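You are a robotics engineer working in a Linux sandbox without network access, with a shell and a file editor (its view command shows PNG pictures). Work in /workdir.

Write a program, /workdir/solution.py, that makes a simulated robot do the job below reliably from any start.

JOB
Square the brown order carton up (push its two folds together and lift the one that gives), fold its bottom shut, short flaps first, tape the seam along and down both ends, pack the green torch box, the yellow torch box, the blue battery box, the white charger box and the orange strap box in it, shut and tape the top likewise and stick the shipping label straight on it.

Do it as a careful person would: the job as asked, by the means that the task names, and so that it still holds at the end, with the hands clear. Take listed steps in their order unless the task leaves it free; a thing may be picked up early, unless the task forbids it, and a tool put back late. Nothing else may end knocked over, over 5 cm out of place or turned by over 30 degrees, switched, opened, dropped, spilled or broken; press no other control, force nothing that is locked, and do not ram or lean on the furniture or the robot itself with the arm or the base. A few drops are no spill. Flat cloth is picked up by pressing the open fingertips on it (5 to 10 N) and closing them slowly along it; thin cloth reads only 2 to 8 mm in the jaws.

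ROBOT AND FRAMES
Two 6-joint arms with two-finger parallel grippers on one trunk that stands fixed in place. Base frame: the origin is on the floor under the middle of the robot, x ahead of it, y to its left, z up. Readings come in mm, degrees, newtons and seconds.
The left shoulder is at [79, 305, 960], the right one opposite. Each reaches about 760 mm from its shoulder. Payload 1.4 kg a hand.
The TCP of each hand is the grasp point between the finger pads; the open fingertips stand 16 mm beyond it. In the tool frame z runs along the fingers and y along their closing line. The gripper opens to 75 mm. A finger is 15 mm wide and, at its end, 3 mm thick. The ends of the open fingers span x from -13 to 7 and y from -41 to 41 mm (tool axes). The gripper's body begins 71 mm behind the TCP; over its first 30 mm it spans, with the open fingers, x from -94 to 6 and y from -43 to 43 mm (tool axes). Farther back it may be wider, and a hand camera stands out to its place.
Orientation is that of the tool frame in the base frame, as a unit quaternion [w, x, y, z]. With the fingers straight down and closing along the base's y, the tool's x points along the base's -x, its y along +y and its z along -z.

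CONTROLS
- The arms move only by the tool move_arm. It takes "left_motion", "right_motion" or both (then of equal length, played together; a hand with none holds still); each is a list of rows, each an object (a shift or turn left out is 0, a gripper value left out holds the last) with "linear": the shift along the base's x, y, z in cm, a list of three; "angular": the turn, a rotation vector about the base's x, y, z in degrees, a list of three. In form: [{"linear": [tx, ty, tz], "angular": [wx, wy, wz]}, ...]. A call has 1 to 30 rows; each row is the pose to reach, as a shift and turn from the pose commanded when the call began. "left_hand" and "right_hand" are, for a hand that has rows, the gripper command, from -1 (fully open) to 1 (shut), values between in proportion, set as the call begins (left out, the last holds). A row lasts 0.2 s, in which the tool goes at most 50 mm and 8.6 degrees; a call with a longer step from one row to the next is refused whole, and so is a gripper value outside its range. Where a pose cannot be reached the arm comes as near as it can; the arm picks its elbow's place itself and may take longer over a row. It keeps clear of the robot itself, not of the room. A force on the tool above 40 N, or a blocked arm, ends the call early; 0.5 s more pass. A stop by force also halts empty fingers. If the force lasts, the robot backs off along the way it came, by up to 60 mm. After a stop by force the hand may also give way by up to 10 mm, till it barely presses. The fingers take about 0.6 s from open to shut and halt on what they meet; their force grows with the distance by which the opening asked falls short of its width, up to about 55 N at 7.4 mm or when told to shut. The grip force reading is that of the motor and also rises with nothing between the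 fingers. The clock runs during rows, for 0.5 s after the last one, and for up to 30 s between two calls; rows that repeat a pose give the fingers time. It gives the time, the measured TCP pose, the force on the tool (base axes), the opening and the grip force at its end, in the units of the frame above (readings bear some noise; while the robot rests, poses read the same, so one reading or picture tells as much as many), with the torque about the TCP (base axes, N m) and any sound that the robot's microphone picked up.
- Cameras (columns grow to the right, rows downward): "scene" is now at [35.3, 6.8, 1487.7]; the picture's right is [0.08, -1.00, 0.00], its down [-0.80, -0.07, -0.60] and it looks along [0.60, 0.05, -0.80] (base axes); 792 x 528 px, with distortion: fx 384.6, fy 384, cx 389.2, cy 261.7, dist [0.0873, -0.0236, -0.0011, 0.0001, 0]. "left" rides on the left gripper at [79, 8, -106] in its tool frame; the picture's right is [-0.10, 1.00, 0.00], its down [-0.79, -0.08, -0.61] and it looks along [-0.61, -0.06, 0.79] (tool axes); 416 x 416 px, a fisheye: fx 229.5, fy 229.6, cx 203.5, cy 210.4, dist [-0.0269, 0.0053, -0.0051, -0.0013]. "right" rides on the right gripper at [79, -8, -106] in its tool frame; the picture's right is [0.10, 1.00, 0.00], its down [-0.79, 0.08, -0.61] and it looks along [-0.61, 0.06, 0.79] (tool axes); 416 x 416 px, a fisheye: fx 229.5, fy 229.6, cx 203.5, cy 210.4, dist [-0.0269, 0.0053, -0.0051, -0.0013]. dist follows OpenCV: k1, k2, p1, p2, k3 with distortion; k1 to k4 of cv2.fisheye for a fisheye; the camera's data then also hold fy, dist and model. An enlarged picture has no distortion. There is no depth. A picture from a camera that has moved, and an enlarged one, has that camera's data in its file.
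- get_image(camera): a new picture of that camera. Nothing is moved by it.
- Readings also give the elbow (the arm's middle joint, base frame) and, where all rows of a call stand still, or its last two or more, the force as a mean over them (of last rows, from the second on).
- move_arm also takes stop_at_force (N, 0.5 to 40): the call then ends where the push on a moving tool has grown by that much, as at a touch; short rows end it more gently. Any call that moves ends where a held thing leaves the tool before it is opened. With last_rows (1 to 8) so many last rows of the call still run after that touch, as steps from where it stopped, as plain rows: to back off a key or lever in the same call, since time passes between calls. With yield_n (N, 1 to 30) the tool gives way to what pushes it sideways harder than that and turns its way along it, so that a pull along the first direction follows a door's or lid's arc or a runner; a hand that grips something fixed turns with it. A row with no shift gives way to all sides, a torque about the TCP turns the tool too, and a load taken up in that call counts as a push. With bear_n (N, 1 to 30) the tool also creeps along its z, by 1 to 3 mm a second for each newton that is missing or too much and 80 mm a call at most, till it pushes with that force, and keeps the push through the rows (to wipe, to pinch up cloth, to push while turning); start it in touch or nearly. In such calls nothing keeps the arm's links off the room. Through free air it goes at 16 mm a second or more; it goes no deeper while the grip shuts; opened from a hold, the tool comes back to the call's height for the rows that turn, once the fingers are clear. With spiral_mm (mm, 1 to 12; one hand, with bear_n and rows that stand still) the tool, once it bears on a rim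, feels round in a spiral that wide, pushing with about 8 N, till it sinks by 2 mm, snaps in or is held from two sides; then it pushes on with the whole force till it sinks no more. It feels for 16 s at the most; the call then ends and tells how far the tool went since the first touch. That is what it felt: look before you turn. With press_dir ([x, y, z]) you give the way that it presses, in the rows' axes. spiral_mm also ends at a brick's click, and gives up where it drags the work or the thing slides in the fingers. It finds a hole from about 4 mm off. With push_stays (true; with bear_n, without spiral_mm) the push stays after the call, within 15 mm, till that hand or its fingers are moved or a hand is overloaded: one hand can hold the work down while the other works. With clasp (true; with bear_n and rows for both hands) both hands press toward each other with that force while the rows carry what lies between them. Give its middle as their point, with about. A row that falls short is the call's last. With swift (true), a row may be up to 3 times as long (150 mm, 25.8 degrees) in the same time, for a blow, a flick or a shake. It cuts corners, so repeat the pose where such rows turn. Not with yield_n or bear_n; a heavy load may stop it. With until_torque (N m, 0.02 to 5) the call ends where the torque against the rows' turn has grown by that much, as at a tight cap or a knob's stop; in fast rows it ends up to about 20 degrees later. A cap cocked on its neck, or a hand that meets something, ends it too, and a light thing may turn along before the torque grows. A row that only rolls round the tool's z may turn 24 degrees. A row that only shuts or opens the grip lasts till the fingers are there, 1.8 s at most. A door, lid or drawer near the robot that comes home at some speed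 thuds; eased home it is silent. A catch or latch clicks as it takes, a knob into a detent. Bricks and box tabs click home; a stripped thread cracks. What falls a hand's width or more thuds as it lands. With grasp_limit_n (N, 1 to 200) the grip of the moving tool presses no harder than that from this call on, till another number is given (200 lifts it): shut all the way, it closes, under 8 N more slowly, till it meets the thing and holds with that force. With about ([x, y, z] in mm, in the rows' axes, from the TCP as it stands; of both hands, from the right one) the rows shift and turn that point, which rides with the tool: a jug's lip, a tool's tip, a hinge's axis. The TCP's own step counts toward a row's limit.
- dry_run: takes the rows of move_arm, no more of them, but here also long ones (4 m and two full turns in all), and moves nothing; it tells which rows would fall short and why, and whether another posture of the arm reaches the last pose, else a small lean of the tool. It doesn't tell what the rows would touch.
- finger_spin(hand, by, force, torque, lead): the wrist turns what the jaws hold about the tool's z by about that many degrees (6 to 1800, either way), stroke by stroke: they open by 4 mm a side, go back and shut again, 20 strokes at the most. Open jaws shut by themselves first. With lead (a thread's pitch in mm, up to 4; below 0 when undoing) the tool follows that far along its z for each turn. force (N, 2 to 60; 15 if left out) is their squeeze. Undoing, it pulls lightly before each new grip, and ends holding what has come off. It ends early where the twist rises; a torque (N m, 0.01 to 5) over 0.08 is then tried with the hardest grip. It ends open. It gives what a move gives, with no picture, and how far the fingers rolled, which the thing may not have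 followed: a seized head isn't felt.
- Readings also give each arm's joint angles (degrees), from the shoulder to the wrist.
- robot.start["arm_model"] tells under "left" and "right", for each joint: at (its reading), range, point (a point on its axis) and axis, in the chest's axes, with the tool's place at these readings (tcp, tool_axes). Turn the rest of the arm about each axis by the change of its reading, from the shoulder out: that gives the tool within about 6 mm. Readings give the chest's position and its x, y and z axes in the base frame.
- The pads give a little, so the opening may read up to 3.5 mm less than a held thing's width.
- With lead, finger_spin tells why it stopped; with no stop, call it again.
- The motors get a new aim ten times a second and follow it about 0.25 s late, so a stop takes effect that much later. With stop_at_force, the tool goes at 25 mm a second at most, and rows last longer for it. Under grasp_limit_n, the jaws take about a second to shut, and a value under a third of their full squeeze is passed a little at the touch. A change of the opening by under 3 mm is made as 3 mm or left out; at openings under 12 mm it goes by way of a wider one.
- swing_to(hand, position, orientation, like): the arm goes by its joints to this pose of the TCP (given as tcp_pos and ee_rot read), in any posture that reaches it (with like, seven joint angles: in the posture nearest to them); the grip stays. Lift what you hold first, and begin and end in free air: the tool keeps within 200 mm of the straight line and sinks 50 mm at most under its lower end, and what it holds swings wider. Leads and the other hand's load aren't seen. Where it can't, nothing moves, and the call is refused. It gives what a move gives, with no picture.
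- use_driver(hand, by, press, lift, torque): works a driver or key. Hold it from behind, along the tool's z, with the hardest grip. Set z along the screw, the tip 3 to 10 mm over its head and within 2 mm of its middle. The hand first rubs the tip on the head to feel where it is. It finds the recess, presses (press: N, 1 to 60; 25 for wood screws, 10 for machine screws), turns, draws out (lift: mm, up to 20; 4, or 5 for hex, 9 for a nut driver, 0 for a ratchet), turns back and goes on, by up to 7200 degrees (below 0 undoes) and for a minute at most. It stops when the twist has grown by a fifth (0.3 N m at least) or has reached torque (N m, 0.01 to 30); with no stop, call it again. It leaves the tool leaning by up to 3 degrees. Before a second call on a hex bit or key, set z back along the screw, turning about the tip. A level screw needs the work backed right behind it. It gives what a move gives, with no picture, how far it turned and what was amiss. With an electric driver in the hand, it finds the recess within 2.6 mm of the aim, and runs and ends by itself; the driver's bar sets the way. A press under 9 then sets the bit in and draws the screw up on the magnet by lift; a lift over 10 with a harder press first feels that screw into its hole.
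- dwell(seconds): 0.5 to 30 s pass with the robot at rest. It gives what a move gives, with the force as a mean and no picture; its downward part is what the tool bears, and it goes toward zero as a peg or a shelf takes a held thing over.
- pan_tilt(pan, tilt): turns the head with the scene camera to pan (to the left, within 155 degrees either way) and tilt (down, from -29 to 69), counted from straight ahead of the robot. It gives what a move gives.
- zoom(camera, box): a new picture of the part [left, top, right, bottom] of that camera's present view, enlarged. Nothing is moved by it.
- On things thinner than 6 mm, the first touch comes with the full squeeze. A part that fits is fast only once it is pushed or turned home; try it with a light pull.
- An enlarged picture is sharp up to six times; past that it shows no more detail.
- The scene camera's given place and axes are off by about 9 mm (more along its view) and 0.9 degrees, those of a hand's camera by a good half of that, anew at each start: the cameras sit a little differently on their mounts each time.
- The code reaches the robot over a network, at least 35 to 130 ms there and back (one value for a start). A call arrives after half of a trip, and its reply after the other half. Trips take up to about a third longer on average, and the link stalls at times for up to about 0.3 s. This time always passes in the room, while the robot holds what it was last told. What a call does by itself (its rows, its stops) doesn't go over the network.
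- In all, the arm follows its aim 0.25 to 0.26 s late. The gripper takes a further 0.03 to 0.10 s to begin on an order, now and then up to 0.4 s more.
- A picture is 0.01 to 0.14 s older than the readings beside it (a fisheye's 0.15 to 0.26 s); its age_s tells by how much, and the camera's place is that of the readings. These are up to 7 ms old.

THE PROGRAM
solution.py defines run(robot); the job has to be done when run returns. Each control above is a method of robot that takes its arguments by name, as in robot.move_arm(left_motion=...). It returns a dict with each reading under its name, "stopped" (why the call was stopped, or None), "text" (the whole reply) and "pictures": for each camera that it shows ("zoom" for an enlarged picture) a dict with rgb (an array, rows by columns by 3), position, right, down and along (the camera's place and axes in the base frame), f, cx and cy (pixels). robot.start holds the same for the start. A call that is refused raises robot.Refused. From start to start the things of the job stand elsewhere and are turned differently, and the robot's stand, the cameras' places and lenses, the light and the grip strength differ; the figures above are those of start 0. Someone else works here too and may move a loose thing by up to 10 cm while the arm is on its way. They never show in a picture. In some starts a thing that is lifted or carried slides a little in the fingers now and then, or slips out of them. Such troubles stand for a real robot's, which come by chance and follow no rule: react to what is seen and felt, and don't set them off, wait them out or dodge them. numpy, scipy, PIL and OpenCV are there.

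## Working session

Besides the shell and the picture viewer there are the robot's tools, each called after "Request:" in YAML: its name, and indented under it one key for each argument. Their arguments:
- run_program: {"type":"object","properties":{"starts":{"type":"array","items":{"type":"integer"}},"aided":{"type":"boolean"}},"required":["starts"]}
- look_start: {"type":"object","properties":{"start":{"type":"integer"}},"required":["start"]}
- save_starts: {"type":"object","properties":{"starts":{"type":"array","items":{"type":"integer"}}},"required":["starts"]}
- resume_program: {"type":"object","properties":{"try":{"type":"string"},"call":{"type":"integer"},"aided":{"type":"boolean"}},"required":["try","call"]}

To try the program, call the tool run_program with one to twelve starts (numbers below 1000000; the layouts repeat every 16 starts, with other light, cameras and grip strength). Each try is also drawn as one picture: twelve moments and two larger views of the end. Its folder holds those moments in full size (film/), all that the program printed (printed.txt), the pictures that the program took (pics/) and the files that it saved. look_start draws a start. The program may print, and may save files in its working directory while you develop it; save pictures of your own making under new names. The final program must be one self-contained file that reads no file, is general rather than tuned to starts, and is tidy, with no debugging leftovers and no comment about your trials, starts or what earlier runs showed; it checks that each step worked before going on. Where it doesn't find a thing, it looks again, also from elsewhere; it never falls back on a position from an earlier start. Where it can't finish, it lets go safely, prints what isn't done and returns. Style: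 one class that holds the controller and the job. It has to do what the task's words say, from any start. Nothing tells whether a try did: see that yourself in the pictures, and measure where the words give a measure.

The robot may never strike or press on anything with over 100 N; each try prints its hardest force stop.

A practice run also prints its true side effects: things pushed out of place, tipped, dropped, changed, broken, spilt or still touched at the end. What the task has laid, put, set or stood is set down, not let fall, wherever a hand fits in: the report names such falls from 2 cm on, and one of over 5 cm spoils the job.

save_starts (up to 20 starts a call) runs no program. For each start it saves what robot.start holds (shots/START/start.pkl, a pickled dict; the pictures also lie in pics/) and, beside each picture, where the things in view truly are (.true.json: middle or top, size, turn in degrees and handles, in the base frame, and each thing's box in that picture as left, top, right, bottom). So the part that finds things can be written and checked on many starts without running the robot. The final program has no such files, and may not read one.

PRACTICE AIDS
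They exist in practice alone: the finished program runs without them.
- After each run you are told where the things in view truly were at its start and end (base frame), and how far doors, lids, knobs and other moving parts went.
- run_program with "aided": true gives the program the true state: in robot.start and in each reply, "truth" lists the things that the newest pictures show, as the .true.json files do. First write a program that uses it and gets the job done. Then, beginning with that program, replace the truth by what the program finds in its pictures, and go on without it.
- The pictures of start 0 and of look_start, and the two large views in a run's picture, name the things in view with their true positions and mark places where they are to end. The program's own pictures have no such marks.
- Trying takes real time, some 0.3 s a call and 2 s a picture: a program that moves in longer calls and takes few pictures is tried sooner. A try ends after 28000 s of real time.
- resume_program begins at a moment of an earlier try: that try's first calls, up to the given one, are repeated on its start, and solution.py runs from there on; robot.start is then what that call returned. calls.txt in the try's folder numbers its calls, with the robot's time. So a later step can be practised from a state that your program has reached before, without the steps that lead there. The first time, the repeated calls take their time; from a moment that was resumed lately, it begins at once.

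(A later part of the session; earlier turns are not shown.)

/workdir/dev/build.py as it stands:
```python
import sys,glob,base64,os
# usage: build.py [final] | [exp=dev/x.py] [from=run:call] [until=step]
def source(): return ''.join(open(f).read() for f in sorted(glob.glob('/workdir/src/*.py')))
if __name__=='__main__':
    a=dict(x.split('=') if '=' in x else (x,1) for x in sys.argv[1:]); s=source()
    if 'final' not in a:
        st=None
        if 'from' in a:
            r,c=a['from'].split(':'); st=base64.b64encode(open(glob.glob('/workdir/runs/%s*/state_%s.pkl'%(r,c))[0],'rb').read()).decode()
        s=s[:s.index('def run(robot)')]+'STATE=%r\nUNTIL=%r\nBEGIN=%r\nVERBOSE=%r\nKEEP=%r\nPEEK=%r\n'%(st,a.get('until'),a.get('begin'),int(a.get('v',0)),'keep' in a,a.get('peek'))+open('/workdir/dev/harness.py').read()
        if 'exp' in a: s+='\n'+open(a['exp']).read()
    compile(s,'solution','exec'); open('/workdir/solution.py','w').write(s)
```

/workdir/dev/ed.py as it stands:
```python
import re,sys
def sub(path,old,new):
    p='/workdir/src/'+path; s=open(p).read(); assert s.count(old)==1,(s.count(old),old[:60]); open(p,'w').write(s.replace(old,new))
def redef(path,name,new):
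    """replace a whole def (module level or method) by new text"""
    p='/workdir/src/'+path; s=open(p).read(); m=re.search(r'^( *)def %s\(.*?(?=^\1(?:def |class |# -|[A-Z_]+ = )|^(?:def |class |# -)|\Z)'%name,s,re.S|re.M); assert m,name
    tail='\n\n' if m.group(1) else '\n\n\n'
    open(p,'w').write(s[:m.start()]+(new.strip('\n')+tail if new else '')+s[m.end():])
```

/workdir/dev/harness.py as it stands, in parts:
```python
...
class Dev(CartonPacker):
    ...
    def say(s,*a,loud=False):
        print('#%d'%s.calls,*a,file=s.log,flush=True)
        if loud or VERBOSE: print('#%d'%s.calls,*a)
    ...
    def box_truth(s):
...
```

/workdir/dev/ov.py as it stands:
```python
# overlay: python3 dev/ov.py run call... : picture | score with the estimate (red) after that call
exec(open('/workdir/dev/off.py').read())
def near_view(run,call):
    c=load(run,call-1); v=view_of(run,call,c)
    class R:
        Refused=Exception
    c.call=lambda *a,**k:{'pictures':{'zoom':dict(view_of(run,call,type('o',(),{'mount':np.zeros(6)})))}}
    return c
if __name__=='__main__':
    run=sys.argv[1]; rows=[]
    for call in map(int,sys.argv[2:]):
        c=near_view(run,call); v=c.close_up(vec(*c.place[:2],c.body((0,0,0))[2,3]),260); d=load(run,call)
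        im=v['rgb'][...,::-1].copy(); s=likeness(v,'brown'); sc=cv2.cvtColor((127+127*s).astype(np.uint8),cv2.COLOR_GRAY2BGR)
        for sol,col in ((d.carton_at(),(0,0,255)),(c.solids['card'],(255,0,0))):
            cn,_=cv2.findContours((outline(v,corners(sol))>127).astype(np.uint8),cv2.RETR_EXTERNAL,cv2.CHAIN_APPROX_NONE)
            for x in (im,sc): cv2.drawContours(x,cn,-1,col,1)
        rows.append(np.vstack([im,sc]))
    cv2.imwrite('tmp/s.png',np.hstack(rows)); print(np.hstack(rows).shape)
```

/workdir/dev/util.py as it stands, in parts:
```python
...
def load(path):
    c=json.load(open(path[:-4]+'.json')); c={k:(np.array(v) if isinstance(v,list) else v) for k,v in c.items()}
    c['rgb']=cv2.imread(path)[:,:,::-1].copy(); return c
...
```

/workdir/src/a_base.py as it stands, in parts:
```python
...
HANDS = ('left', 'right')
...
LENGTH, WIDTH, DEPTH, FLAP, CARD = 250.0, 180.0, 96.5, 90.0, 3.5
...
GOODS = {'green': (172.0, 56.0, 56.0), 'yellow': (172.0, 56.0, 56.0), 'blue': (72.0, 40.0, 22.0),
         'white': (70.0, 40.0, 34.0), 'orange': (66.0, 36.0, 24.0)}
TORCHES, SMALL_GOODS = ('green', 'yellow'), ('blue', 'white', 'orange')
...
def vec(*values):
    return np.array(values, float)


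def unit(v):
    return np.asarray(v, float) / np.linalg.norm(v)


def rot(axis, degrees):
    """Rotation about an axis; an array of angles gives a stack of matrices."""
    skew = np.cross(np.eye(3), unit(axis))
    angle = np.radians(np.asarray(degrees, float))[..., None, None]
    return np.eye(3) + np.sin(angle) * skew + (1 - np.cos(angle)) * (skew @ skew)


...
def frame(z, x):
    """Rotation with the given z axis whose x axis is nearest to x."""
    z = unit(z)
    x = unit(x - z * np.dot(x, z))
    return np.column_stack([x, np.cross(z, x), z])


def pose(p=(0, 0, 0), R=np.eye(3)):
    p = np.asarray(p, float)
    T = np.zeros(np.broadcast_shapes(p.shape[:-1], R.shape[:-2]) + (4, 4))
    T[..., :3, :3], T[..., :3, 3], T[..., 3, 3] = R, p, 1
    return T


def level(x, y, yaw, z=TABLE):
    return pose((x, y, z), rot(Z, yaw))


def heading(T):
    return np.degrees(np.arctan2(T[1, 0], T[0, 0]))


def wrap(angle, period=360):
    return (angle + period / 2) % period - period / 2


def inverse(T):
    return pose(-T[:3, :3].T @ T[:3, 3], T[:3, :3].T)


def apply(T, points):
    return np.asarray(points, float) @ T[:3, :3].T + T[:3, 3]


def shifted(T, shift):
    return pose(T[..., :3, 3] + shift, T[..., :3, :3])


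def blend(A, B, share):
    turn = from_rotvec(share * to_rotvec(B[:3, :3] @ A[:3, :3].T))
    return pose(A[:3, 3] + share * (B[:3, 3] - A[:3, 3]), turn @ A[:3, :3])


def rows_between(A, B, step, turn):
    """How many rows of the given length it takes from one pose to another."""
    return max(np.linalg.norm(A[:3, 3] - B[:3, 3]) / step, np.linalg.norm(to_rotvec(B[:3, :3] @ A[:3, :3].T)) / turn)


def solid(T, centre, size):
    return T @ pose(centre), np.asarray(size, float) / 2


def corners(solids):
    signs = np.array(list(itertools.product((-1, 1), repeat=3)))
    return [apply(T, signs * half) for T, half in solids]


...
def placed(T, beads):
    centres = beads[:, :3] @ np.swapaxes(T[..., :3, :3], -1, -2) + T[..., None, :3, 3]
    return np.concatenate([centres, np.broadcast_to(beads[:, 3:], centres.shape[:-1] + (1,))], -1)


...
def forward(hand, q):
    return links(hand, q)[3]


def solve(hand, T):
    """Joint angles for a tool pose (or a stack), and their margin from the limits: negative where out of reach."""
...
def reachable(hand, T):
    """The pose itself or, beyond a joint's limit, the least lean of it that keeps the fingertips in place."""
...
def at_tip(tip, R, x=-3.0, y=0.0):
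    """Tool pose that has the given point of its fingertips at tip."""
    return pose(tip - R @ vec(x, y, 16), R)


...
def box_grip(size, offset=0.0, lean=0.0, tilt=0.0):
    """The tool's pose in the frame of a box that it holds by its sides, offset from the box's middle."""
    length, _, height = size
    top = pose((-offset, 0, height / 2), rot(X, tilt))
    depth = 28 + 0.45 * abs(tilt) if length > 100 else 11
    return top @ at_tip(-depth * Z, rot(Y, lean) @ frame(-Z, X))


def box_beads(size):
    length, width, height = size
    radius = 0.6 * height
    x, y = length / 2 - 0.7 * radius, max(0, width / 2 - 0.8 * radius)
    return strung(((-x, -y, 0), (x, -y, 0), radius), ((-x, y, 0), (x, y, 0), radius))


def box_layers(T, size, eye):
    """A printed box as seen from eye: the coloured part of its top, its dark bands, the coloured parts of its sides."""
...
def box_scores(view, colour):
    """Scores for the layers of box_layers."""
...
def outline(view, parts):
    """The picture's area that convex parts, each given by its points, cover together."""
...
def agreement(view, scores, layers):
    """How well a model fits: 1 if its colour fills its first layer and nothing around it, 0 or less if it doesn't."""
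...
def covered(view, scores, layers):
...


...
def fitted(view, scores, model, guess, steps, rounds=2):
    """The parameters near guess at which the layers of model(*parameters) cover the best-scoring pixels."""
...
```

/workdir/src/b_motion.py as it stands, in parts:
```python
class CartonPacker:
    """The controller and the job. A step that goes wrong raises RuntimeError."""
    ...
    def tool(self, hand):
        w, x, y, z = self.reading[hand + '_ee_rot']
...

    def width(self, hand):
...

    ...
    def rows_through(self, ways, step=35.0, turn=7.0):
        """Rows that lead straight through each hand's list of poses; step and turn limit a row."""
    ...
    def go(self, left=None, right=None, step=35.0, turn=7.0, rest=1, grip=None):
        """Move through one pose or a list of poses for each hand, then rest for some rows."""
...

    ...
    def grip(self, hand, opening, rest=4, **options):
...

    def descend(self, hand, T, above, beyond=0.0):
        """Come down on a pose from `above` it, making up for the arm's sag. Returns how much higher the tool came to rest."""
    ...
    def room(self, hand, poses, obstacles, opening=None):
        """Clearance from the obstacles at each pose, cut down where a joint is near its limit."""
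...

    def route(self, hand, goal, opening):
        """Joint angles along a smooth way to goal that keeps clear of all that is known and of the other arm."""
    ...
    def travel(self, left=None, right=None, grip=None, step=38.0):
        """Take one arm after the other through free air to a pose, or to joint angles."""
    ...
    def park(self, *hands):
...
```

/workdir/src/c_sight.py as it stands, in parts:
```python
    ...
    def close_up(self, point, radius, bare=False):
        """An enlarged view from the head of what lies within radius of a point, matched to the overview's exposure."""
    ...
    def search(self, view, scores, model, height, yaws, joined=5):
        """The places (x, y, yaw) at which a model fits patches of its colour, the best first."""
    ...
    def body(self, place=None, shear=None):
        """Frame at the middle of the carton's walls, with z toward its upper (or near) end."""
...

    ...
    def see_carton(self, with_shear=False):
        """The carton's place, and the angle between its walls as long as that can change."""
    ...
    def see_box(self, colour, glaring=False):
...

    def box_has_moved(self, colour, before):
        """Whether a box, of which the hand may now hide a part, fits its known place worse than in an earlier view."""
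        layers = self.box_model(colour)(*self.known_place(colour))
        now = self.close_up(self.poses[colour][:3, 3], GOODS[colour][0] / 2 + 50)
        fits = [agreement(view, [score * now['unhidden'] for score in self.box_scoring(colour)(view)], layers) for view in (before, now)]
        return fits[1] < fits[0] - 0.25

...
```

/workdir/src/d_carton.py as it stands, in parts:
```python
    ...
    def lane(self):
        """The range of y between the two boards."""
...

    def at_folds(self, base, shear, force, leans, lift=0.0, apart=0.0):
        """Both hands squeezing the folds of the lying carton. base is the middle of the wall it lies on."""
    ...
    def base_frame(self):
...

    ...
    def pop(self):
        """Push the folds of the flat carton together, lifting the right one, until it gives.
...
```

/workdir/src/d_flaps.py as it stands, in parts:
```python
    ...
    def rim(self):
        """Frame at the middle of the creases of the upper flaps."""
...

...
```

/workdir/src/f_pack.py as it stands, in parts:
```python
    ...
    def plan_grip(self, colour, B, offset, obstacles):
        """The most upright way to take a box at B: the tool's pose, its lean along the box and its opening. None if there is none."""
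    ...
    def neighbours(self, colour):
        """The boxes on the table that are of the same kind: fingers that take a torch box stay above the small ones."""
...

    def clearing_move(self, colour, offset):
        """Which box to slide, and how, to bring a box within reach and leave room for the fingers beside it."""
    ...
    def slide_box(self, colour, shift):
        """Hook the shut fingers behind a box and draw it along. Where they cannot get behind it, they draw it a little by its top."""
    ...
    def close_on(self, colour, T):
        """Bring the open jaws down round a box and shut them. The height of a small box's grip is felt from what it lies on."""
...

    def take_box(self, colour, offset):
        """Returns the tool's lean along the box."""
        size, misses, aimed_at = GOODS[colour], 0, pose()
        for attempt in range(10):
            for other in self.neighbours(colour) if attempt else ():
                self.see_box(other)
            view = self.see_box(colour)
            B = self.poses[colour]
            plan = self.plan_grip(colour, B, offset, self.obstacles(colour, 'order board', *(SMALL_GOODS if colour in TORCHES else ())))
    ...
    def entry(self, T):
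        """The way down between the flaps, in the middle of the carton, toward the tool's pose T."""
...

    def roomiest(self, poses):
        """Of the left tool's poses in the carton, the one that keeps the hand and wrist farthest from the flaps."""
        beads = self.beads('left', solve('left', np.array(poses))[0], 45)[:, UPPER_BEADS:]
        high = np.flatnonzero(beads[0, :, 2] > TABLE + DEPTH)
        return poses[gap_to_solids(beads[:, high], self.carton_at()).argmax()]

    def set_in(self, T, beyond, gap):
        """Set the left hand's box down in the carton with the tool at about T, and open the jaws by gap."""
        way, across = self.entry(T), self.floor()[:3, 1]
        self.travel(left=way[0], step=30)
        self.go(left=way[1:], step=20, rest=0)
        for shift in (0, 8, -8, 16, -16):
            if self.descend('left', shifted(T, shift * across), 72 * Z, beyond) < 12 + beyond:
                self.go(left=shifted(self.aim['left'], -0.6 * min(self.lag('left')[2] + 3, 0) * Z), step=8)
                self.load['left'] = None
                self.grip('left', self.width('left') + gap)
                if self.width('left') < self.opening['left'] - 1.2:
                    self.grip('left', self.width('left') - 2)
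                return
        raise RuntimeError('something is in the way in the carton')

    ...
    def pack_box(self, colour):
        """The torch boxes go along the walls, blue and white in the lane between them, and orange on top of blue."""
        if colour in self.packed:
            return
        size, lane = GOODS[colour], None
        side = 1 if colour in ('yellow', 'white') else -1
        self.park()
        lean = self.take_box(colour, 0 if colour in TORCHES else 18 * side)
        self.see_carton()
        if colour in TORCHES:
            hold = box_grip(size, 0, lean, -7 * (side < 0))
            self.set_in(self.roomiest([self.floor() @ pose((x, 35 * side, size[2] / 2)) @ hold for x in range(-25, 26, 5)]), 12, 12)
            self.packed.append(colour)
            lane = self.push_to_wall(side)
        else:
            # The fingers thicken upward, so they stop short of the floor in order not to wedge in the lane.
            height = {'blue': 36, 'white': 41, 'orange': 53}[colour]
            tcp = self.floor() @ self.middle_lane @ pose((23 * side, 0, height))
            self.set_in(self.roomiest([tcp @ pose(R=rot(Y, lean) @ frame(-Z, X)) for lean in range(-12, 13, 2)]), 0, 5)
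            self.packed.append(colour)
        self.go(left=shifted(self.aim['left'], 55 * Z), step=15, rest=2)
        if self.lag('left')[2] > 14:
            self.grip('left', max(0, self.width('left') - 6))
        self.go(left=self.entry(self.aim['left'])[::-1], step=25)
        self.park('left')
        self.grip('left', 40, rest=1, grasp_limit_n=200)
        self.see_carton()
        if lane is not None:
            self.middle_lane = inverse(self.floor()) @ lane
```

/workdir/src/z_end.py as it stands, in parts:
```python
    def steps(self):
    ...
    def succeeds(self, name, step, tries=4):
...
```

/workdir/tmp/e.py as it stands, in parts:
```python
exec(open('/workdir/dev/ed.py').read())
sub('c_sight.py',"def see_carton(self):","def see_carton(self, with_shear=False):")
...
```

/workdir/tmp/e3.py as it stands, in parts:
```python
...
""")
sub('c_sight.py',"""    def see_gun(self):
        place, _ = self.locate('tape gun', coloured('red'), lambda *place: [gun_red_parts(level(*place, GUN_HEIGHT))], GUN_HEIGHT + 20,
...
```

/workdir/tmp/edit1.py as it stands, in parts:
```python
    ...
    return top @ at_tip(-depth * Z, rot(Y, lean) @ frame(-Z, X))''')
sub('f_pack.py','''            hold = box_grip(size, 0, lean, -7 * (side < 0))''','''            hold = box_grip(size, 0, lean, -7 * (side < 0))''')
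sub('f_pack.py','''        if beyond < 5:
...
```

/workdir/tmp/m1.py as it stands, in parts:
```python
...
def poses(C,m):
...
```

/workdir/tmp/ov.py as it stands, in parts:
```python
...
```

View /workdir/tmp/s.png

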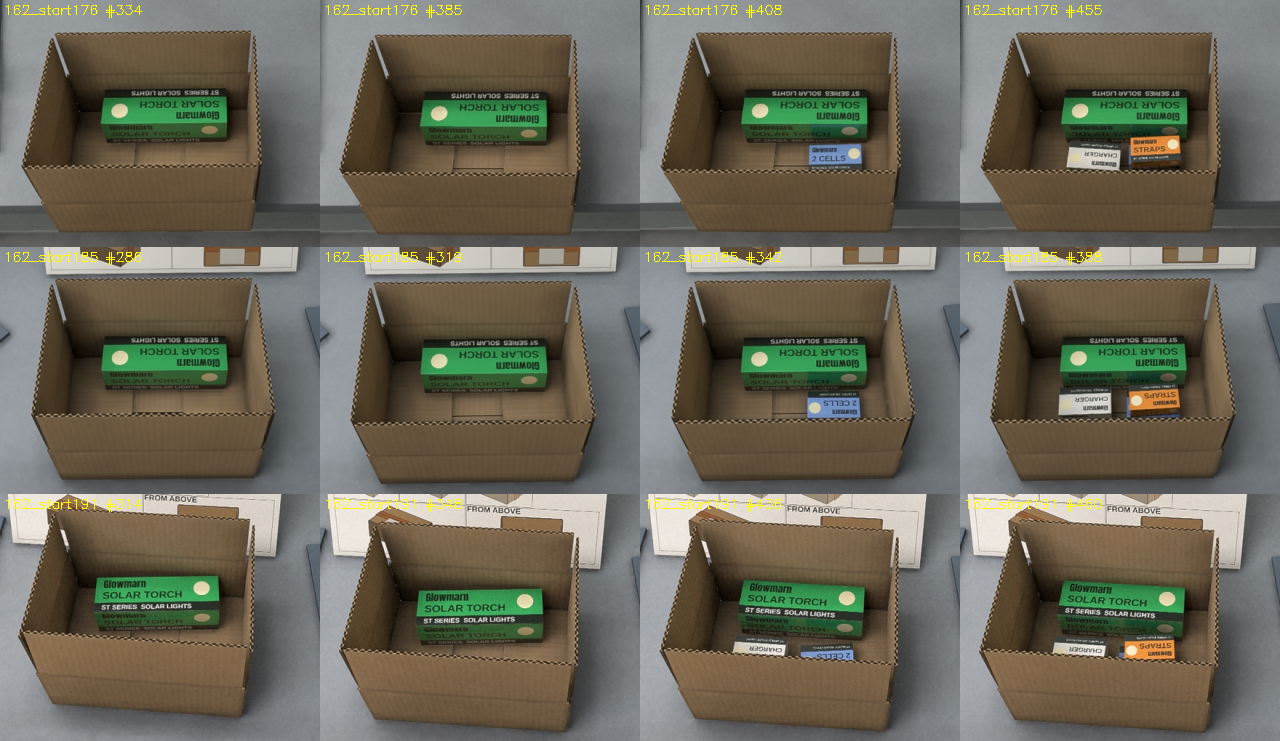

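```bash
cd /workdir; cat > tmp/e1.py <<'E'
exec(open('/workdir/dev/ed.py').read())
sub('c_sight.py','''    def box_has_moved(self''','''    def box_inside(self, colour):
        """The pose of a box that shows on the upright carton's floor, or None."""
        def model(*place):
            return box_layers(level(*place, height), np.array(GOODS[colour]), view['position'])

        self.see_carton()
        view, height = self.close_up(self.rim()[:3, 3], 170), self.floor()[2, 3] + GOODS[colour][2] / 2
        view['unhidden'] *= outline(view, corners([solid(self.rim(), FLAP * Z, (WIDTH - 12, LENGTH - 12, 0))])) > 0
        scores = box_scores(view, colour)
        for trial in self.search(view, scores, model, height, range(0, 360, 20))[:1]:
            place = max((fitted(view, scores, model, trial + (0, 0, turn), (8, 8, 4)) for turn in (0, 180)),
                        key=lambda place: covered(view, scores, model(*place)))
            if agreement(view, scores, model(*place)) > 0.45:
                return level(*place, height)
        return None

    def box_has_moved(self''')
redef('f_pack.py','take_box','''    def lift_box(self, colour, T, offset, lean):
        """Grip a box with the tool at T and lift it clear. Returns whether the jaws have it."""
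        size, opening = GOODS[colour], self.opening['left']
        if self.close_on(colour, T):
            self.box_taken_at = self.tool('left')
            self.go(left=shifted(T, 15 * Z), step=5, rest=3)
            if self.width('left') > min(size) - 6:
                self.load['left'] = placed(inverse(box_grip(size, offset, lean)), box_beads(size))
                self.solids.pop(colour, None)
                self.go(left=shifted(T, 25 * Z) @ pose(-45 * Z), step=15)
                return True
        self.grip('left', opening)
        self.go(left=T @ pose(-55 * Z))
        return False

    def take_box(self, colour, offset):
        """Returns the tool's lean along the box."""
        misses, aimed_at = 0, pose()
        for attempt in range(10):
            for other in self.neighbours(colour) if attempt else ():
                self.see_box(other)
            view = self.see_box(colour)
            B = self.poses[colour]
            plan = self.plan_grip(colour, B, offset, self.obstacles(colour, 'order board', *(SMALL_GOODS if colour in TORCHES else ())))
            if plan is None:
                self.slide_box(*self.clearing_move(colour, offset))
                continue
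            T, lean, opening = plan
            T = shifted(T, (0, 9, -9)[misses % 3] * B[:3, 1])
            self.travel(left=T @ pose(-55 * Z), grip={'left': opening})
            seen_there_again, aimed_at = rows_between(aimed_at, B, 4, 4) < 1, B
            if seen_there_again or not self.box_has_moved(colour, view):
                if self.lift_box(colour, T, offset, lean):
                    return lean
                misses += 1
            self.park('left')
        raise RuntimeError(f'the {colour} box could not be taken')

    def rake(self, top):
        """Draw a torch box in the carton away from its neighbours by the middle of its top, which is given in the floor's frame."""
        floor, tip = self.floor(), top.clip((-15, -46, 0), (15, 46, DEPTH))
        T = floor @ at_tip(tip, rot(X, 0.15 * tip[1]) @ frame(-Z, X))
        shift = floor[:3, :3] @ (-0.6 * top[0], 26 * len(self.packed) - top[1], 0)
        self.enter(T, grip={'left': 0})
        self.descend('left', T, 40 * Z, beyond=16)
        self.go(left=shifted(self.aim['left'], shift + 9 * unit(shift)), step=6, rest=2)
        self.go(left=shifted(self.tool('left'), 40 * Z), step=15, rest=0)

    def fish_out(self, colour):
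        """Take up a torch box that has fallen into the carton. Where it does not show, it lies behind the near wall."""
        misses = 0
        for _ in range(7):
            B, floor, (_, width, height) = self.box_inside(colour), self.floor(), GOODS[colour]
            beside = (WIDTH - CARD - width) / 2
            obstacles = self.solids['carton'] + [solid(floor, (0, -beside, height / 2), (LENGTH, width, height))] * len(self.packed)
            plan = None if B is None else self.plan_grip(colour, B, 0, obstacles)
            if plan is None:
                self.rake(vec(0, beside, height) if B is None else apply(inverse(floor) @ B, height / 2 * Z))
            else:
                T, lean, opening = plan
                T = shifted(T, (0, 8, -8)[misses % 3] * B[:3, 1])
                self.enter(T, grip={'left': opening})
                if self.lift_box(colour, T, 0, lean):
                    self.go(left=self.entry(T)[::-1], step=20)
                    return lean
                misses += 1
            self.leave()
        raise RuntimeError(f'the {colour} box cannot be found or taken up again')

    def lies_outside(self, colour):
        """Whether a box is still on the table, or has fallen back on it."""
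        if colour not in self.solids and self.box_inside(colour) is None:
            with contextlib.suppress(RuntimeError):
                self.see_box(colour)
        return colour in self.solids
''')
sub('f_pack.py','''    def roomiest(self''','''    def enter(self, T, grip=None):
        way = self.entry(T)
        self.travel(left=way[0], grip=grip, step=30)
        self.go(left=way[1:], step=20, rest=0)

    def leave(self):
        self.go(left=self.entry(self.aim['left'])[::-1], step=25)
        self.park('left')

    def roomiest(self''')
sub('f_pack.py','''        way, across = self.entry(T), self.floor()[:3, 1]
        self.travel(left=way[0], step=30)
        self.go(left=way[1:], step=20, rest=0)
        for shift in (0, 8, -8, 16, -16):
            if self.descend('left', shifted(T, shift * across), 72 * Z, beyond) < 12 + beyond:''','''        self.enter(T)
        for shift in (0, 8, -8, 16, -16):
            if self.descend('left', shifted(T, shift * self.floor()[:3, 1]), 72 * Z, beyond) < 12 + beyond:''')
sub('f_pack.py','''        self.go(left=self.entry(self.aim['left'])[::-1], step=25)
        self.park('left')
        self.grip('left', 40''','''        self.leave()
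        self.grip('left', 40''')
sub('f_pack.py','''        lean = self.take_box(colour, 0 if colour in TORCHES else 18 * side)
''','''        if colour in SMALL_GOODS:
            lean = self.take_box(colour, 18 * side)
        else:
            lean = self.take_box(colour, 0) if self.lies_outside(colour) else self.fish_out(colour)
''')
sub('f_pack.py','''        if colour in SMALL_GOODS:
            lean = self.take_box(colour, 18 * side)
        else:''','''        if colour in SMALL_GOODS:
            self.take_box(colour, 18 * side)
        else:''')
E
python3 tmp/e1.py; sed -n '/def pack_box/,$p' src/f_pack.py
cat > tmp/ins.py <<'E'
exec(open('/workdir/dev/ov.py').read().split("if __name__")[0])
for run,calls in (('162_start176',(334,385,408,455)),('162_start185',(286,319,342,388)),('162_start191',(314,348,436,460))):
    for call in calls:
        c=near_view(run,call); c.see_carton=lambda:None; o=[]
        real=c.close_up; c.close_up=lambda p,r:real(vec(*c.place[:2],c.body((0,0,0))[2,3]),260)
        for k in GOODS:
            B=c.box_inside(k); o.append('%s %s'%(k[0],None if B is None else '%s %d'%(apply(inverse(c.floor()),B[:3,3])[:2].round(),wrap(heading(inverse(c.floor())@B),180))))
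        print(run[-3:],call,len(c.packed),' | '.join(o))
E
python3 tmp/ins.py
```

```text
    def pack_box(self, colour):
        """The torch boxes go along the walls, blue and white in the lane between them, and orange on top of blue."""
        if colour in self.packed:
            return
        size, lane = GOODS[colour], None
        side = 1 if colour in ('yellow', 'white') else -1
        self.park()
        if colour in SMALL_GOODS:
            self.take_box(colour, 18 * side)
        else:
            lean = self.take_box(colour, 0) if self.lies_outside(colour) else self.fish_out(colour)
        self.see_carton()
        if colour in TORCHES:
            hold = box_grip(size, 0, lean, -7 * (side < 0))
            self.set_in(self.roomiest([self.floor() @ pose((x, 35 * side, size[2] / 2)) @ hold for x in range(-25, 26, 5)]), 12, 12)
            self.packed.append(colour)
            lane = self.push_to_wall(side)
        else:
            # The fingers thicken upward, so they stop short of the floor in order not to wedge in the lane.
            height = {'blue': 36, 'white': 41, 'orange': 53}[colour]
            tcp = self.floor() @ self.middle_lane @ pose((23 * side, 0, height))
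            self.set_in(self.roomiest([tcp @ pose(R=rot(Y, lean) @ frame(-Z, X)) for lean in range(-12, 13, 2)]), 0, 5)
            self.packed.append(colour)
        self.go(left=shifted(self.aim['left'], 55 * Z), step=15, rest=2)
        if self.lag('left')[2] > 14:
            self.grip('left', max(0, self.width('left') - 6))
        self.leave()
        self.grip('left', 40, rest=1, grasp_limit_n=200)
        self.see_carton()
        if lane is not None:
            self.middle_lane = inverse(self.floor()) @ lane

176 334 1 g [ -9. -64.] 0 | y None | b None | w None | o None
176 385 2 g [-11. -59.] 0 | y None | b None | w None | o None
176 408 3 g [ -9. -61.] 0 | y None | b [-53. -12.] 0 | w None | o None
176 455 5 g [ -8. -60.] 0 | y None | b None | w [30.  2.] -1 | o [-53. -13.] 3
185 286 1 g [-10. -64.] 0 | y None | b None | w None | o [ 125. -107.] -34
185 319 2 g [-10. -58.] 0 | y None | b None | w None | o [146. -36.] 89
185 342 3 g [-10. -61.] -1 | y None | b [-50.  -2.] -1 | w None | o [ 128. -105.] -38
185 388 5 g [-10. -61.] -1 | y None | b None | w [41.  0.] -2 | o [-52. -11.] 4
191 314 1 g [  1. -68.] 0 | y None | b None | w None | o None
191 348 2 g [ -1. -47.] 4 | y None | b None | w None | o None
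191 436 4 g [ -2. -59.] 0 | y None | b [-41.   7.] 6 | w None | o [148. -38.] 81
191 460 5 g [ -1. -59.] 0 | y None | b None | w None | o [-47. -11.] 2
```

```bash
cd /workdir; cat > tmp/e1.py <<'E'
exec(open('/workdir/dev/ed.py').read())
sub('f_pack.py','''        if colour in SMALL_GOODS:
            self.take_box(colour, 18 * side)
        else:
            lean = self.take_box(colour, 0) if self.lies_outside(colour) else self.fish_out(colour)
        self.see_carton()
        if colour in TORCHES:
''','''        if colour in TORCHES:
            lean = self.take_box(colour, 0) if self.lies_outside(colour) else self.fish_out(colour)
            self.see_carton()
''')
sub('f_pack.py','''        else:
            # The fingers thicken''','''        else:
            self.take_box(colour, 18 * side)
            self.see_carton()
            # The fingers thicken''')
E
python3 tmp/e1.py; cat > tmp/sq.py <<'E'
exec(open('/workdir/dev/off.py').read())
for run,call in (('162_start182',71),('162_start182',83)):
    c=load(run,call); e=load(run,call+1); print(c.lane(), e.tool('left')[:3,3], e.reading['left_ft_force'],e.reading['left_joint angles'],solve('left',e.tool('left'))[0], e.tool('right')[:3,3],e.reading['right_ft_force'])
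c=load('162_start182',71); base=c.base_frame(); print(base[:3,3],c.place)
right,left=c.lane(); goal=level(410,max(right+145,left-330),0)
def held(base, shear, force, lift=12.0, apart=0.0):
    leans = np.interp(shear, (70, 100, 125), (26, 46, 60)), np.interp(shear, (42, 85, 125), (6, 24, 28))
    return c.at_folds(base, shear, force, leans, lift, apart)
shear=42
pairs=[held(blend(base, goal, share), shear + (78 - shear) * share, 6 - 1.5 * share) for share in np.linspace(0, 1, 5)]+[held(goal, shear, 4) for shear in (90, 102, 115, 127)]
rows=c.rows_through({h:[p[h] for p in pairs] for h in HANDS},10,7)
for i,T in enumerate(rows['left']):
    if i%3==0 or 26<i<32:
        q,m=solve('left',T); print(i+1,T[:3,3].round(),q.round(),round(float(m)),'room',c.room('left',T[None],c.obstacles('carton'),0).round(),rows['right'][i][:3,3].round())
E
python3 tmp/sq.py
```

```text
(np.float64(-252.3051493042328), np.float64(238.53029455540064)) [409.3  65.1 763.8] [-1.2, -1.3, 1.4] [17.0, 41.7, 0.0, 127.3, -30.5, 53.7, 42.9] [ 16.97  41.76 127.41 -30.66  53.65  42.94] [ 412.5 -171.   923.5] [1.9, 0.4, 1.6]
(np.float64(-252.3051493042328), np.float64(238.53029455540064)) [414.4  44.9 770.9] [0.3, 1.4, -1.4] [19.4, 42.4, 0.0, 126.2, -34.2, 53.7, 43.5] [ 19.43  42.4  126.2  -34.27  53.78  43.54] [ 417.3 -156.8  901.1] [-2.3, -3.0, -0.6]
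[409.64  51.04 740.  ] [423.81 -21.21  11.09]
1 [386. 158. 777.] [ 11.  24. 139. -16.  70.  32.] 36 room [23.] [ 454. -180.  862.]
4 [396. 145. 783.] [ 13.  25. 135. -13.  70.  31.] 40 room [29.] [ 448. -191.  874.]
7 [400. 119. 783.] [ 17.  27. 132. -12.  71.  33.] 43 room [29.] [ 439. -205.  886.]
10 [404.  93. 783.] [ 21.  29. 128. -11.  73.  35.] 47 room [29.] [ 431. -217.  897.]
13 [408.  67. 783.] [ 24.  31. 124.  -9.  74.  36.] 51 room [29.] [ 424. -228.  904.]
16 [411.  42. 782.] [ 26.  34. 120. -10.  72.  37.] 55 room [28.] [ 418. -237.  910.]
19 [413.  29. 780.] [ 26.  36. 120. -13.  68.  38.] 55 room [27.] [ 415. -235.  913.]
22 [412.  34. 777.] [ 24.  37. 122. -20.  63.  39.] 53 room [24.] [ 418. -211.  910.]
25 [411.  37. 775.] [ 22.  40. 125. -27.  58.  41.] 50 room [23.] [ 417. -183.  907.]
28 [410.  40. 774.] [ 20.  42. 126. -33.  54.  43.] 49 room [21.] [ 417. -158.  901.]
29 [410.  41. 773.] [ 20.  43. 126. -35.  52.  44.] 49 room [21.] [ 417. -150.  899.]
30 [410.  41. 772.] [ 19.  43. 127. -37.  51.  45.] 48 room [21.] [ 417. -142.  896.]
31 [410.  42. 772.] [ 19.  44. 127. -39.  50.  46.] 48 room [20.] [ 417. -135.  893.]
32 [410.  43. 771.] [ 18.  45. 127. -41.  49.  47.] 47 room [20.] [ 417. -126.  889.]
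34 [409.  44. 770.] [ 18.  47. 128. -46.  46.  49.] 42 room [19.] [ 416. -110.  879.]
```

```bash
cd /workdir; grep -H "Trouble in" runs/16[0-2]_*/printed.txt | cut -c6-150 | sed 's/printed.txt:Trouble in trying to//; s/the commanded pose.*//; s/(the readings.*//' | grep -v "left the tool"; grep -E "^#(5[0-9]|6[0-9]|7[0-9]) " runs/161_start166/log.txt | grep -E "square_up|see_tube|squeeze" | cut -c1-150 | tail -12
```

```text
160_start144/ pack the orange box: the orange box is out of reach
160_start144/ pack the orange box: the orange box is out of reach
160_start144/ pack the orange box: the orange box is out of reach
160_start144/ pack the orange box: the orange box is out of reach
160_start148/ pack the blue box: stopped in row 5 (left hand): the force on the tool passed its limit at 40 N (th
160_start150/ tape the top: the tape has a gap
160_start157/ lay the label on the carton: the label could not be taken
160_start157/ lay the label on the carton: the label could not be taken
160_start157/ lay the label on the carton: the label could not be taken
160_start157/ lay the label on the carton: the label could not be taken
160_start159/ tape the bottom: the tape does not stick
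161_start162/ rub the label down: stopped in row 8 (right hand): the force on the tool passed its limit at 40 N (
161_start163/ put the tape gun back: the tape gun could not be taken
161_start163/ put the tape gun back: the tape gun could not be taken
161_start163/ put the tape gun back: the tape gun is not to be seen
161_start169/ lay the label on the carton: the label is not where the fingers should hold it
161_start171/ tape the bottom: the tape has a gap
161_start172/ pack the orange box: stopped in row 4 (left hand): the force on the tool passed its limit at 40 N (
161_start172/ lay the label on the carton: the label is not where the fingers should hold it
161_start173/ lay the label on the carton: the label is not to be seen
161_start173/ lay the label on the carton: the label is not to be seen
161_start173/ lay the label on the carton: the label is not to be seen
161_start173/ lay the label on the carton: the label is not to be seen
162_start180/ pack the green box: stopped in row 4 (left hand): the force on the tool passed its limit at 43 N (t
162_start180/ pack the green box: stopped in row 3 (left hand): the force on the tool passed its limit at 44 N (t
162_start180/ pack the green box: stopped in row 3 (left hand): the force on the tool passed its limit at 46 N (t
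162_start180/ pack the green box: stopped in row 3 (left hand): the force on the tool passed its limit at 44 N (t
162_start182/ square the carton up: stopped in row 30 (left hand): the force on the tool passed its limit at 40 N
162_start182/ square the carton up: the carton is not square
162_start182/ stand it bottom up: the carton is not to be seen
162_start188/ rub the label down: stopped in row 8 (right hand): the force on the tool passed its limit at 40 N (
162_start189/ rub the label down: stopped in row 8 (right hand): the force on the tool passed its limit at 40 N (
162_start189/ rub the label down: stopped in row 8 (right hand): the force on the tool passed its limit at 40 N (
162_start189/ rub the label down: stopped in row 7 (right hand): the force on the tool passed its limit at 40 N (
162_start191/ fold the bottom shut: the short flaps do not go down
162_start191/ pack the white box: something is in the way in the cartongrep: runs/161_start166/log.txt: No such file or directory
```

```bash
cd /workdir; cat > dev/e99.py <<'E'
def _enter(s,T,grip=None):
    if s.load['left'] is not None:
        colour=[k for k in GOODS if k not in s.solids and k not in s.packed][-1]; s.dropped=getattr(s,'dropped',[])
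        seed=int(s.poses['label'][0,3]*7+s.poses['label'][1,3]*3)%1000; r=np.random.default_rng(seed+len(s.dropped))
        natural=abs(s.poses['label'][0,3]-559)<4 and abs(s.poses['label'][1,3]+421)<4
        if colour not in s.dropped and not natural:
            s.dropped.append(colour); W=s.entry(T)[0]
            if colour in TORCHES:
                W=shifted(W,vec(r.uniform(-22,22),r.uniform(-10,25),0)); W[:3,:3]=rot(Z,r.uniform(-10,10))@W[:3,:3]; s.travel(left=W,step=30)
            else:
                poses=forward('left',s.route('left',solve('left',reachable('left',W))[0],0)); ok=[P for P in poses if P[1,3]>s.place[1]+125+55]
                P=ok[int(r.uniform(.55,1)*(len(ok)-1))]; s.go(left=list(poses[:1])+ok[:[i for i,Q in enumerate(ok) if Q is P][0]+1:8]+[P],step=30)
            s.say('DROP',colour,s.tool('left')[:3,3],loud=True); s.load['left']=None; s.grip('left',75); raise RuntimeError('test drop')
    CartonPacker.enter(s,T,grip)
Dev.enter=_enter
def _inside(s,k):
    B=CartonPacker.box_inside(s,k); s.say('INSIDE',k,None if B is None else (apply(inverse(s.floor()),B[:3,3]),round(wrap(heading(inverse(s.floor())@B),180))),s.box_truth()); return B
Dev.box_inside=_inside
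def main(c):
    for name,step in c.steps():
        if not c.succeeds(name,step,3):
            c.say('GAVE UP',name,loud=True)
            if 'pack' not in name: return
            c.succeeds('let go',c.let_go); k=name.split()[2]; c.solids.pop(k,None); c.packed.append(k)
            if c.middle_lane is None: c.middle_lane=pose()
E
python3 dev/build.py exp=dev/e99.py until=12
```

```text
(no output)
```

Request:
run_program:
  starts: [1015,1016,1017,1018,1019,1024,1026,1028,1029,1037]
  aided: true

```text
start 1015: the program ran to its end; ended at 834 s after 430 calls; force stops 0; side effects: none; picture: runs/166_start1015/film.png
truly, at the start (base frame, mm): green torch box middle [536.0, 411.0, 776.0], turned 97.0 degrees; brown order carton inside top [394.0, 126.0, 833.0], turned -81.0 degrees; yellow torch box middle [626.0, 422.0, 776.0], turned 97.0 degrees; blue battery box middle [711.0, 380.0, 759.0], turned 97.0 degrees; white charger box middle [699.0, 483.0, 765.0], turned 97.0 degrees; orange strap box middle [775.0, 440.0, 760.0], turned 97.0 degrees; shipping label middle [559.0, -421.0, 823.0], turned -95.0 degrees; brown order carton back bottom flap middle [372.0, -60.0, 752.0], turned to 0.0 degrees (shut 90.0, open 0.0); brown order carton left bottom flap middle [342.0, 153.0, 749.0], turned to 0.0 degrees (shut 90.0, open 0.0); brown order carton front bottom flap middle [343.0, 118.0, 742.0], turned to 0.0 degrees (shut 90.0, open 0.0); brown order carton back wall middle [464.0, -45.0, 752.0], turned to 178.0 degrees (shut 90.0, open 0.0); brown order carton left wall middle [430.0, 167.0, 749.0], turned to 2.0 degrees (shut 90.0, open 0.0); brown order carton left top flap middle [519.0, 181.0, 749.0], turned to 0.0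 degrees (shut 90.0, open 0.0); brown order carton back top flap middle [557.0, -30.0, 752.0], turned to 0.0 degrees (shut 90.0, open 0.0); brown order carton front top flap middle [529.0, 147.0, 742.0], turned to 0.0 degrees (shut 90.0, open 0.0); red tape gun middle [507.0, -260.0, 777.0], turned -5.0 degrees
truly, at the end (base frame, mm): brown order carton middle [470.0, 53.0, 790.0], turned -91.0 degrees; green torch box middle [440.0, 36.0, 775.0], turned 89.0 degrees; brown order carton inside top [378.0, 54.0, 748.0], turned -91.0 degrees; yellow torch box middle [316.0, 40.0, 775.0], turned 89.0 degrees; blue battery box middle [378.0, -4.0, 758.0], turned 89.0 degrees; white charger box middle [384.0, 92.0, 767.0], turned -103.0 degrees; orange strap box middle [376.0, -7.0, 781.0], turned 89.0 degrees; shipping label middle [559.0, -421.0, 823.0], turned -95.0 degrees; red tape gun middle [405.0, -395.0, 777.0], turned -98.0 degrees
truly, parts that move: brown order carton back bottom flap turns from 90 (shut) to 0 (open) degrees: 0 at the start, -15.8 to 90.3 on the way, 90 at the end; brown order carton left bottom flap turns from 90 (shut) to 0 (open) degrees: 0 at the start, 0 to 102.7 on the way, 89.7 at the end; brown order carton front bottom flap turns from 90 (shut) to 0 (open) degrees: 0 at the start, -13 to 90.3 on the way, 90 at the end; brown order carton back wall turns from 90 (shut) to 0 (open) degrees: 178 at the start, 45 to 178 on the way, 91 at the end; brown order carton left wall turns from 90 (shut) to 0 (open) degrees: 2 at the start, 2 to 135 on the way, 89 at the end; brown order carton left top flap turns from 90 (shut) to 0 (open) degrees: 0 at the start, 0 to 0 on the way, 0 at the end; brown order carton back top flap turns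 from 90 (shut) to 0 (open) degrees: 0 at the start, -1.8 to 13.1 on the way, -1.4 at the end; brown order carton front top flap turns from 90 (shut) to 0 (open) degrees: 0 at the start, -0.4 to 5.6 on the way, 0.7 at the end
#147 ! fold_far_flap:1451<fold_from_open:1533 ['stopped in row 18 (left hand): the held thing left the tool; the commanded pose is now the measured one']
#428 END step 12 t=831 cpu=57

start 1016: the program ran to its end; ended at 1250 s after 662 calls; force stops 0; side effects: none; picture: runs/166_start1016/film.png
truly, at the start (base frame, mm): green torch box middle [645.0, 503.0, 776.0], turned -95.0 degrees; brown order carton inside top [377.0, 236.0, 833.0], turned -95.0 degrees; yellow torch box middle [555.0, 511.0, 776.0], turned -95.0 degrees; blue battery box middle [480.0, 570.0, 759.0], turned -95.0 degrees; white charger box middle [471.0, 467.0, 765.0], turned -95.0 degrees; orange strap box middle [405.0, 525.0, 760.0], turned -95.0 degrees; shipping label middle [470.0, -363.0, 823.0], turned -90.0 degrees; brown order carton back bottom flap middle [310.0, 61.0, 752.0], turned to 0.0 degrees (shut 90.0, open 0.0); brown order carton right bottom flap middle [311.0, 26.0, 745.0], turned to -0.0 degrees (shut 90.0, open 0.0); brown order carton back wall middle [404.0, 53.0, 752.0], turned to 178.0 degrees (shut 90.0, open 0.0); brown order carton back top flap middle [497.0, 45.0, 752.0], turned to 0.0 degrees (shut 90.0, open 0.0); brown order carton front bottom flap middle [326.0, 240.0, 742.0], turned to 0.0 degrees (shut 90.0, open 0.0); red tape gun middle [403.0, -208.0, 777.0], turned 0.0 degrees; brown order carton left bottom flap middle [333.0, 275.0, 749.0], turned to 0.0 degrees (shut 90.0, open 0.0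); brown order carton left wall middle [422.0, 267.0, 749.0], turned to 2.0 degrees (shut 90.0, open 0.0); brown order carton front top flap middle [513.0, 224.0, 742.0], turned to 0.0 degrees (shut 90.0, open 0.0)
truly, at the end (base frame, mm): brown order carton middle [479.0, 68.0, 790.0], turned -89.0 degrees; green torch box middle [450.0, 63.0, 775.0], turned -89.0 degrees; brown order carton inside top [388.0, 67.0, 748.0], turned -89.0 degrees; yellow torch box middle [325.0, 64.0, 775.0], turned -89.0 degrees; blue battery box middle [389.0, 16.0, 758.0], turned 92.0 degrees; white charger box middle [387.0, 106.0, 764.0], turned 92.0 degrees; orange strap box middle [388.0, 17.0, 781.0], turned 91.0 degrees; shipping label middle [470.0, -363.0, 823.0], turned -90.0 degrees; red tape gun middle [316.0, -352.0, 777.0], turned -96.0 degrees
truly, parts that move: brown order carton back bottom flap turns from 90 (shut) to 0 (open) degrees: 0 at the start, -16.6 to 90.3 on the way, 90 at the end; brown order carton right bottom flap turns from 90 (shut) to 0 (open) degrees: -0 at the start, -0 to 100.6 on the way, 89.7 at the end; brown order carton back wall turns from 90 (shut) to 0 (open) degrees: 178 at the start, 45 to 178 on the way, 90 at the end; brown order carton back top flap turns from 90 (shut) to 0 (open) degrees: 0 at the start, 0 to 2.6 on the way, 0.5 at the end; brown order carton front bottom flap turns from 90 (shut) to 0 (open) degrees: 0 at the start, -13.1 to 90.3 on the way, 90 at the end; brown order carton left bottom flap turns from 90 (shut) to 0 (open) degrees: 0 at the start, 0 to 102 on the way, 89.7 at the end; brown order carton left wall turns from 90 (shut) to 0 (open) degrees: 2 at the start, 2 to 135 on the way, 90 at the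 end; brown order carton front top flap turns from 90 (shut) to 0 (open) degrees: 0 at the start, -6.6 to 4 on the way, 0.1 at the end
#297 DROP green [421.2  77.3 996.5]
#298 Trouble ('test drop') _enter:2431<set_in:2064<pack_box:2108
Trouble in trying to pack the green box: test drop
#348 ! lift_box:1962<fish_out:2015 ['stopped in row 5 (left hand): the held thing left the tool; the commanded pose is now the measured one']
#351 Trouble ('stopped in row 5 (left hand): the held thing left the tool; the commanded pose is now the measured one') lift_box:1962<fish_out:2015<pack_box:2105
Trouble in trying to pack the green box: stopped in row 5 (left hand): the held thing left the tool; the commanded pose is now the measured one
#404 DROP yellow [374.4  79.7 996.6]
#405 Trouble ('test drop') _enter:2431<set_in:2064<pack_box:2108
Trouble in trying to pack the yellow box: test drop
#489 Trouble ('the yellow box cannot be found or taken up again') fish_out:2020<pack_box:2105
Trouble in trying to pack the yellow box: the yellow box cannot be found or taken up again
#543 DROP blue [533.1 298.6 973.6]
#544 Trouble ('test drop') _enter:2431<set_in:2064<pack_box:2117
Trouble in trying to pack the blue box: test drop
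#586 DROP white [482.1 321.4 961.8]
#587 Trouble ('test drop') _enter:2431<set_in:2064<pack_box:2117
Trouble in trying to pack the white box: test drop
#629 DROP orange [496.7 267.  997.1]
#630 Trouble ('test drop') _enter:2431<set_in:2064<pack_box:2117
Trouble in trying to pack the orange box: test drop
#660 END step 12 t=1247 cpu=71

start 1017: the program ran to its end; ended at 1513 s after 775 calls; force stops 0; side effects: none; picture: runs/166_start1017/film.png
truly, at the start (base frame, mm): brown order carton middle [399.0, 126.0, 742.0], turned -87.0 degrees; green torch box middle [551.0, 375.0, 776.0], turned -128.0 degrees; brown order carton inside top [357.0, 124.0, 833.0], turned -87.0 degrees; yellow torch box middle [480.0, 431.0, 776.0], turned -128.0 degrees; blue battery box middle [450.0, 521.0, 759.0], turned -128.0 degrees; white charger box middle [385.0, 440.0, 765.0], turned -128.0 degrees; orange strap box middle [363.0, 524.0, 760.0], turned -128.0 degrees; shipping label middle [488.0, -412.0, 823.0], turned -83.0 degrees; brown order carton back bottom flap middle [314.0, -58.0, 752.0], turned to 0.0 degrees (shut 90.0, open 0.0); brown order carton front bottom flap middle [305.0, 122.0, 742.0], turned to 0.0 degrees (shut 90.0, open 0.0); brown order carton back wall middle [407.0, -54.0, 752.0], turned to 178.0 degrees (shut 90.0, open 0.0); brown order carton left bottom flap middle [308.0, 157.0, 749.0], turned to 0.0 degrees (shut 90.0, open 0.0); brown order carton left wall middle [397.0, 161.0, 749.0], turned to 2.0 degrees (shut 90.0, open 0.0); order board middle [457.0, 449.0, 744.0], turned -128.0 degrees; brown order carton back top flap middle [501.0, -49.0, 752.0], turned to 0.0 degrees (shut 90.0, open 0.0);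 brown order carton front top flap middle [493.0, 130.0, 742.0], turned to 0.0 degrees (shut 90.0, open 0.0)
truly, at the end (base frame, mm): brown order carton middle [480.0, 31.0, 790.0], turned -89.0 degrees; green torch box middle [446.0, 26.0, 775.0], turned 92.0 degrees; brown order carton inside top [388.0, 30.0, 748.0], turned -89.0 degrees; yellow torch box middle [381.0, 35.0, 775.0], turned 92.0 degrees; blue battery box middle [545.0, 217.0, 751.0], turned 149.0 degrees; white charger box middle [496.0, 347.0, 765.0], turned -156.0 degrees; orange strap box middle [471.0, 403.0, 760.0], turned -158.0 degrees; shipping label middle [488.0, -412.0, 823.0], turned -83.0 degrees; red tape gun middle [337.0, -419.0, 777.0], turned -105.0 degrees
truly, parts that move: brown order carton back bottom flap turns from 90 (shut) to 0 (open) degrees: 0 at the start, -14.8 to 90.3 on the way, 90 at the end; brown order carton front bottom flap turns from 90 (shut) to 0 (open) degrees: 0 at the start, -12.8 to 90.3 on the way, 90 at the end; brown order carton back wall turns from 90 (shut) to 0 (open) degrees: 178 at the start, 45 to 178 on the way, 88.6 at the end; brown order carton left bottom flap turns from 90 (shut) to 0 (open) degrees: 0 at the start, 0 to 103.6 on the way, 89.7 at the end; brown order carton left wall turns from 90 (shut) to 0 (open) degrees: 2 at the start, 2 to 135 on the way, 91.4 at the end; brown order carton back top flap turns from 90 (shut) to 0 (open) degrees: 0 at the start, 0 to 6 on the way, 4 at the end; brown order carton front top flap turns from 90 (shut) to 0 (open) degrees: 0 at the start, -1.3 to 3.1 on the way, 0.1 at the end; brown order carton left top flap turns from 90 (shut) to 0 (open) degrees: 0 at the start, 0 to 0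 on the way, 0 at the end
#257 DROP green [410.3  41.  998.6]
#258 Trouble ('test drop') _enter:2431<set_in:2064<pack_box:2108
Trouble in trying to pack the green box: test drop
#311 DROP yellow [361.6  41.2 998.2]
#312 Trouble ('test drop') _enter:2431<set_in:2064<pack_box:2108
Trouble in trying to pack the yellow box: test drop
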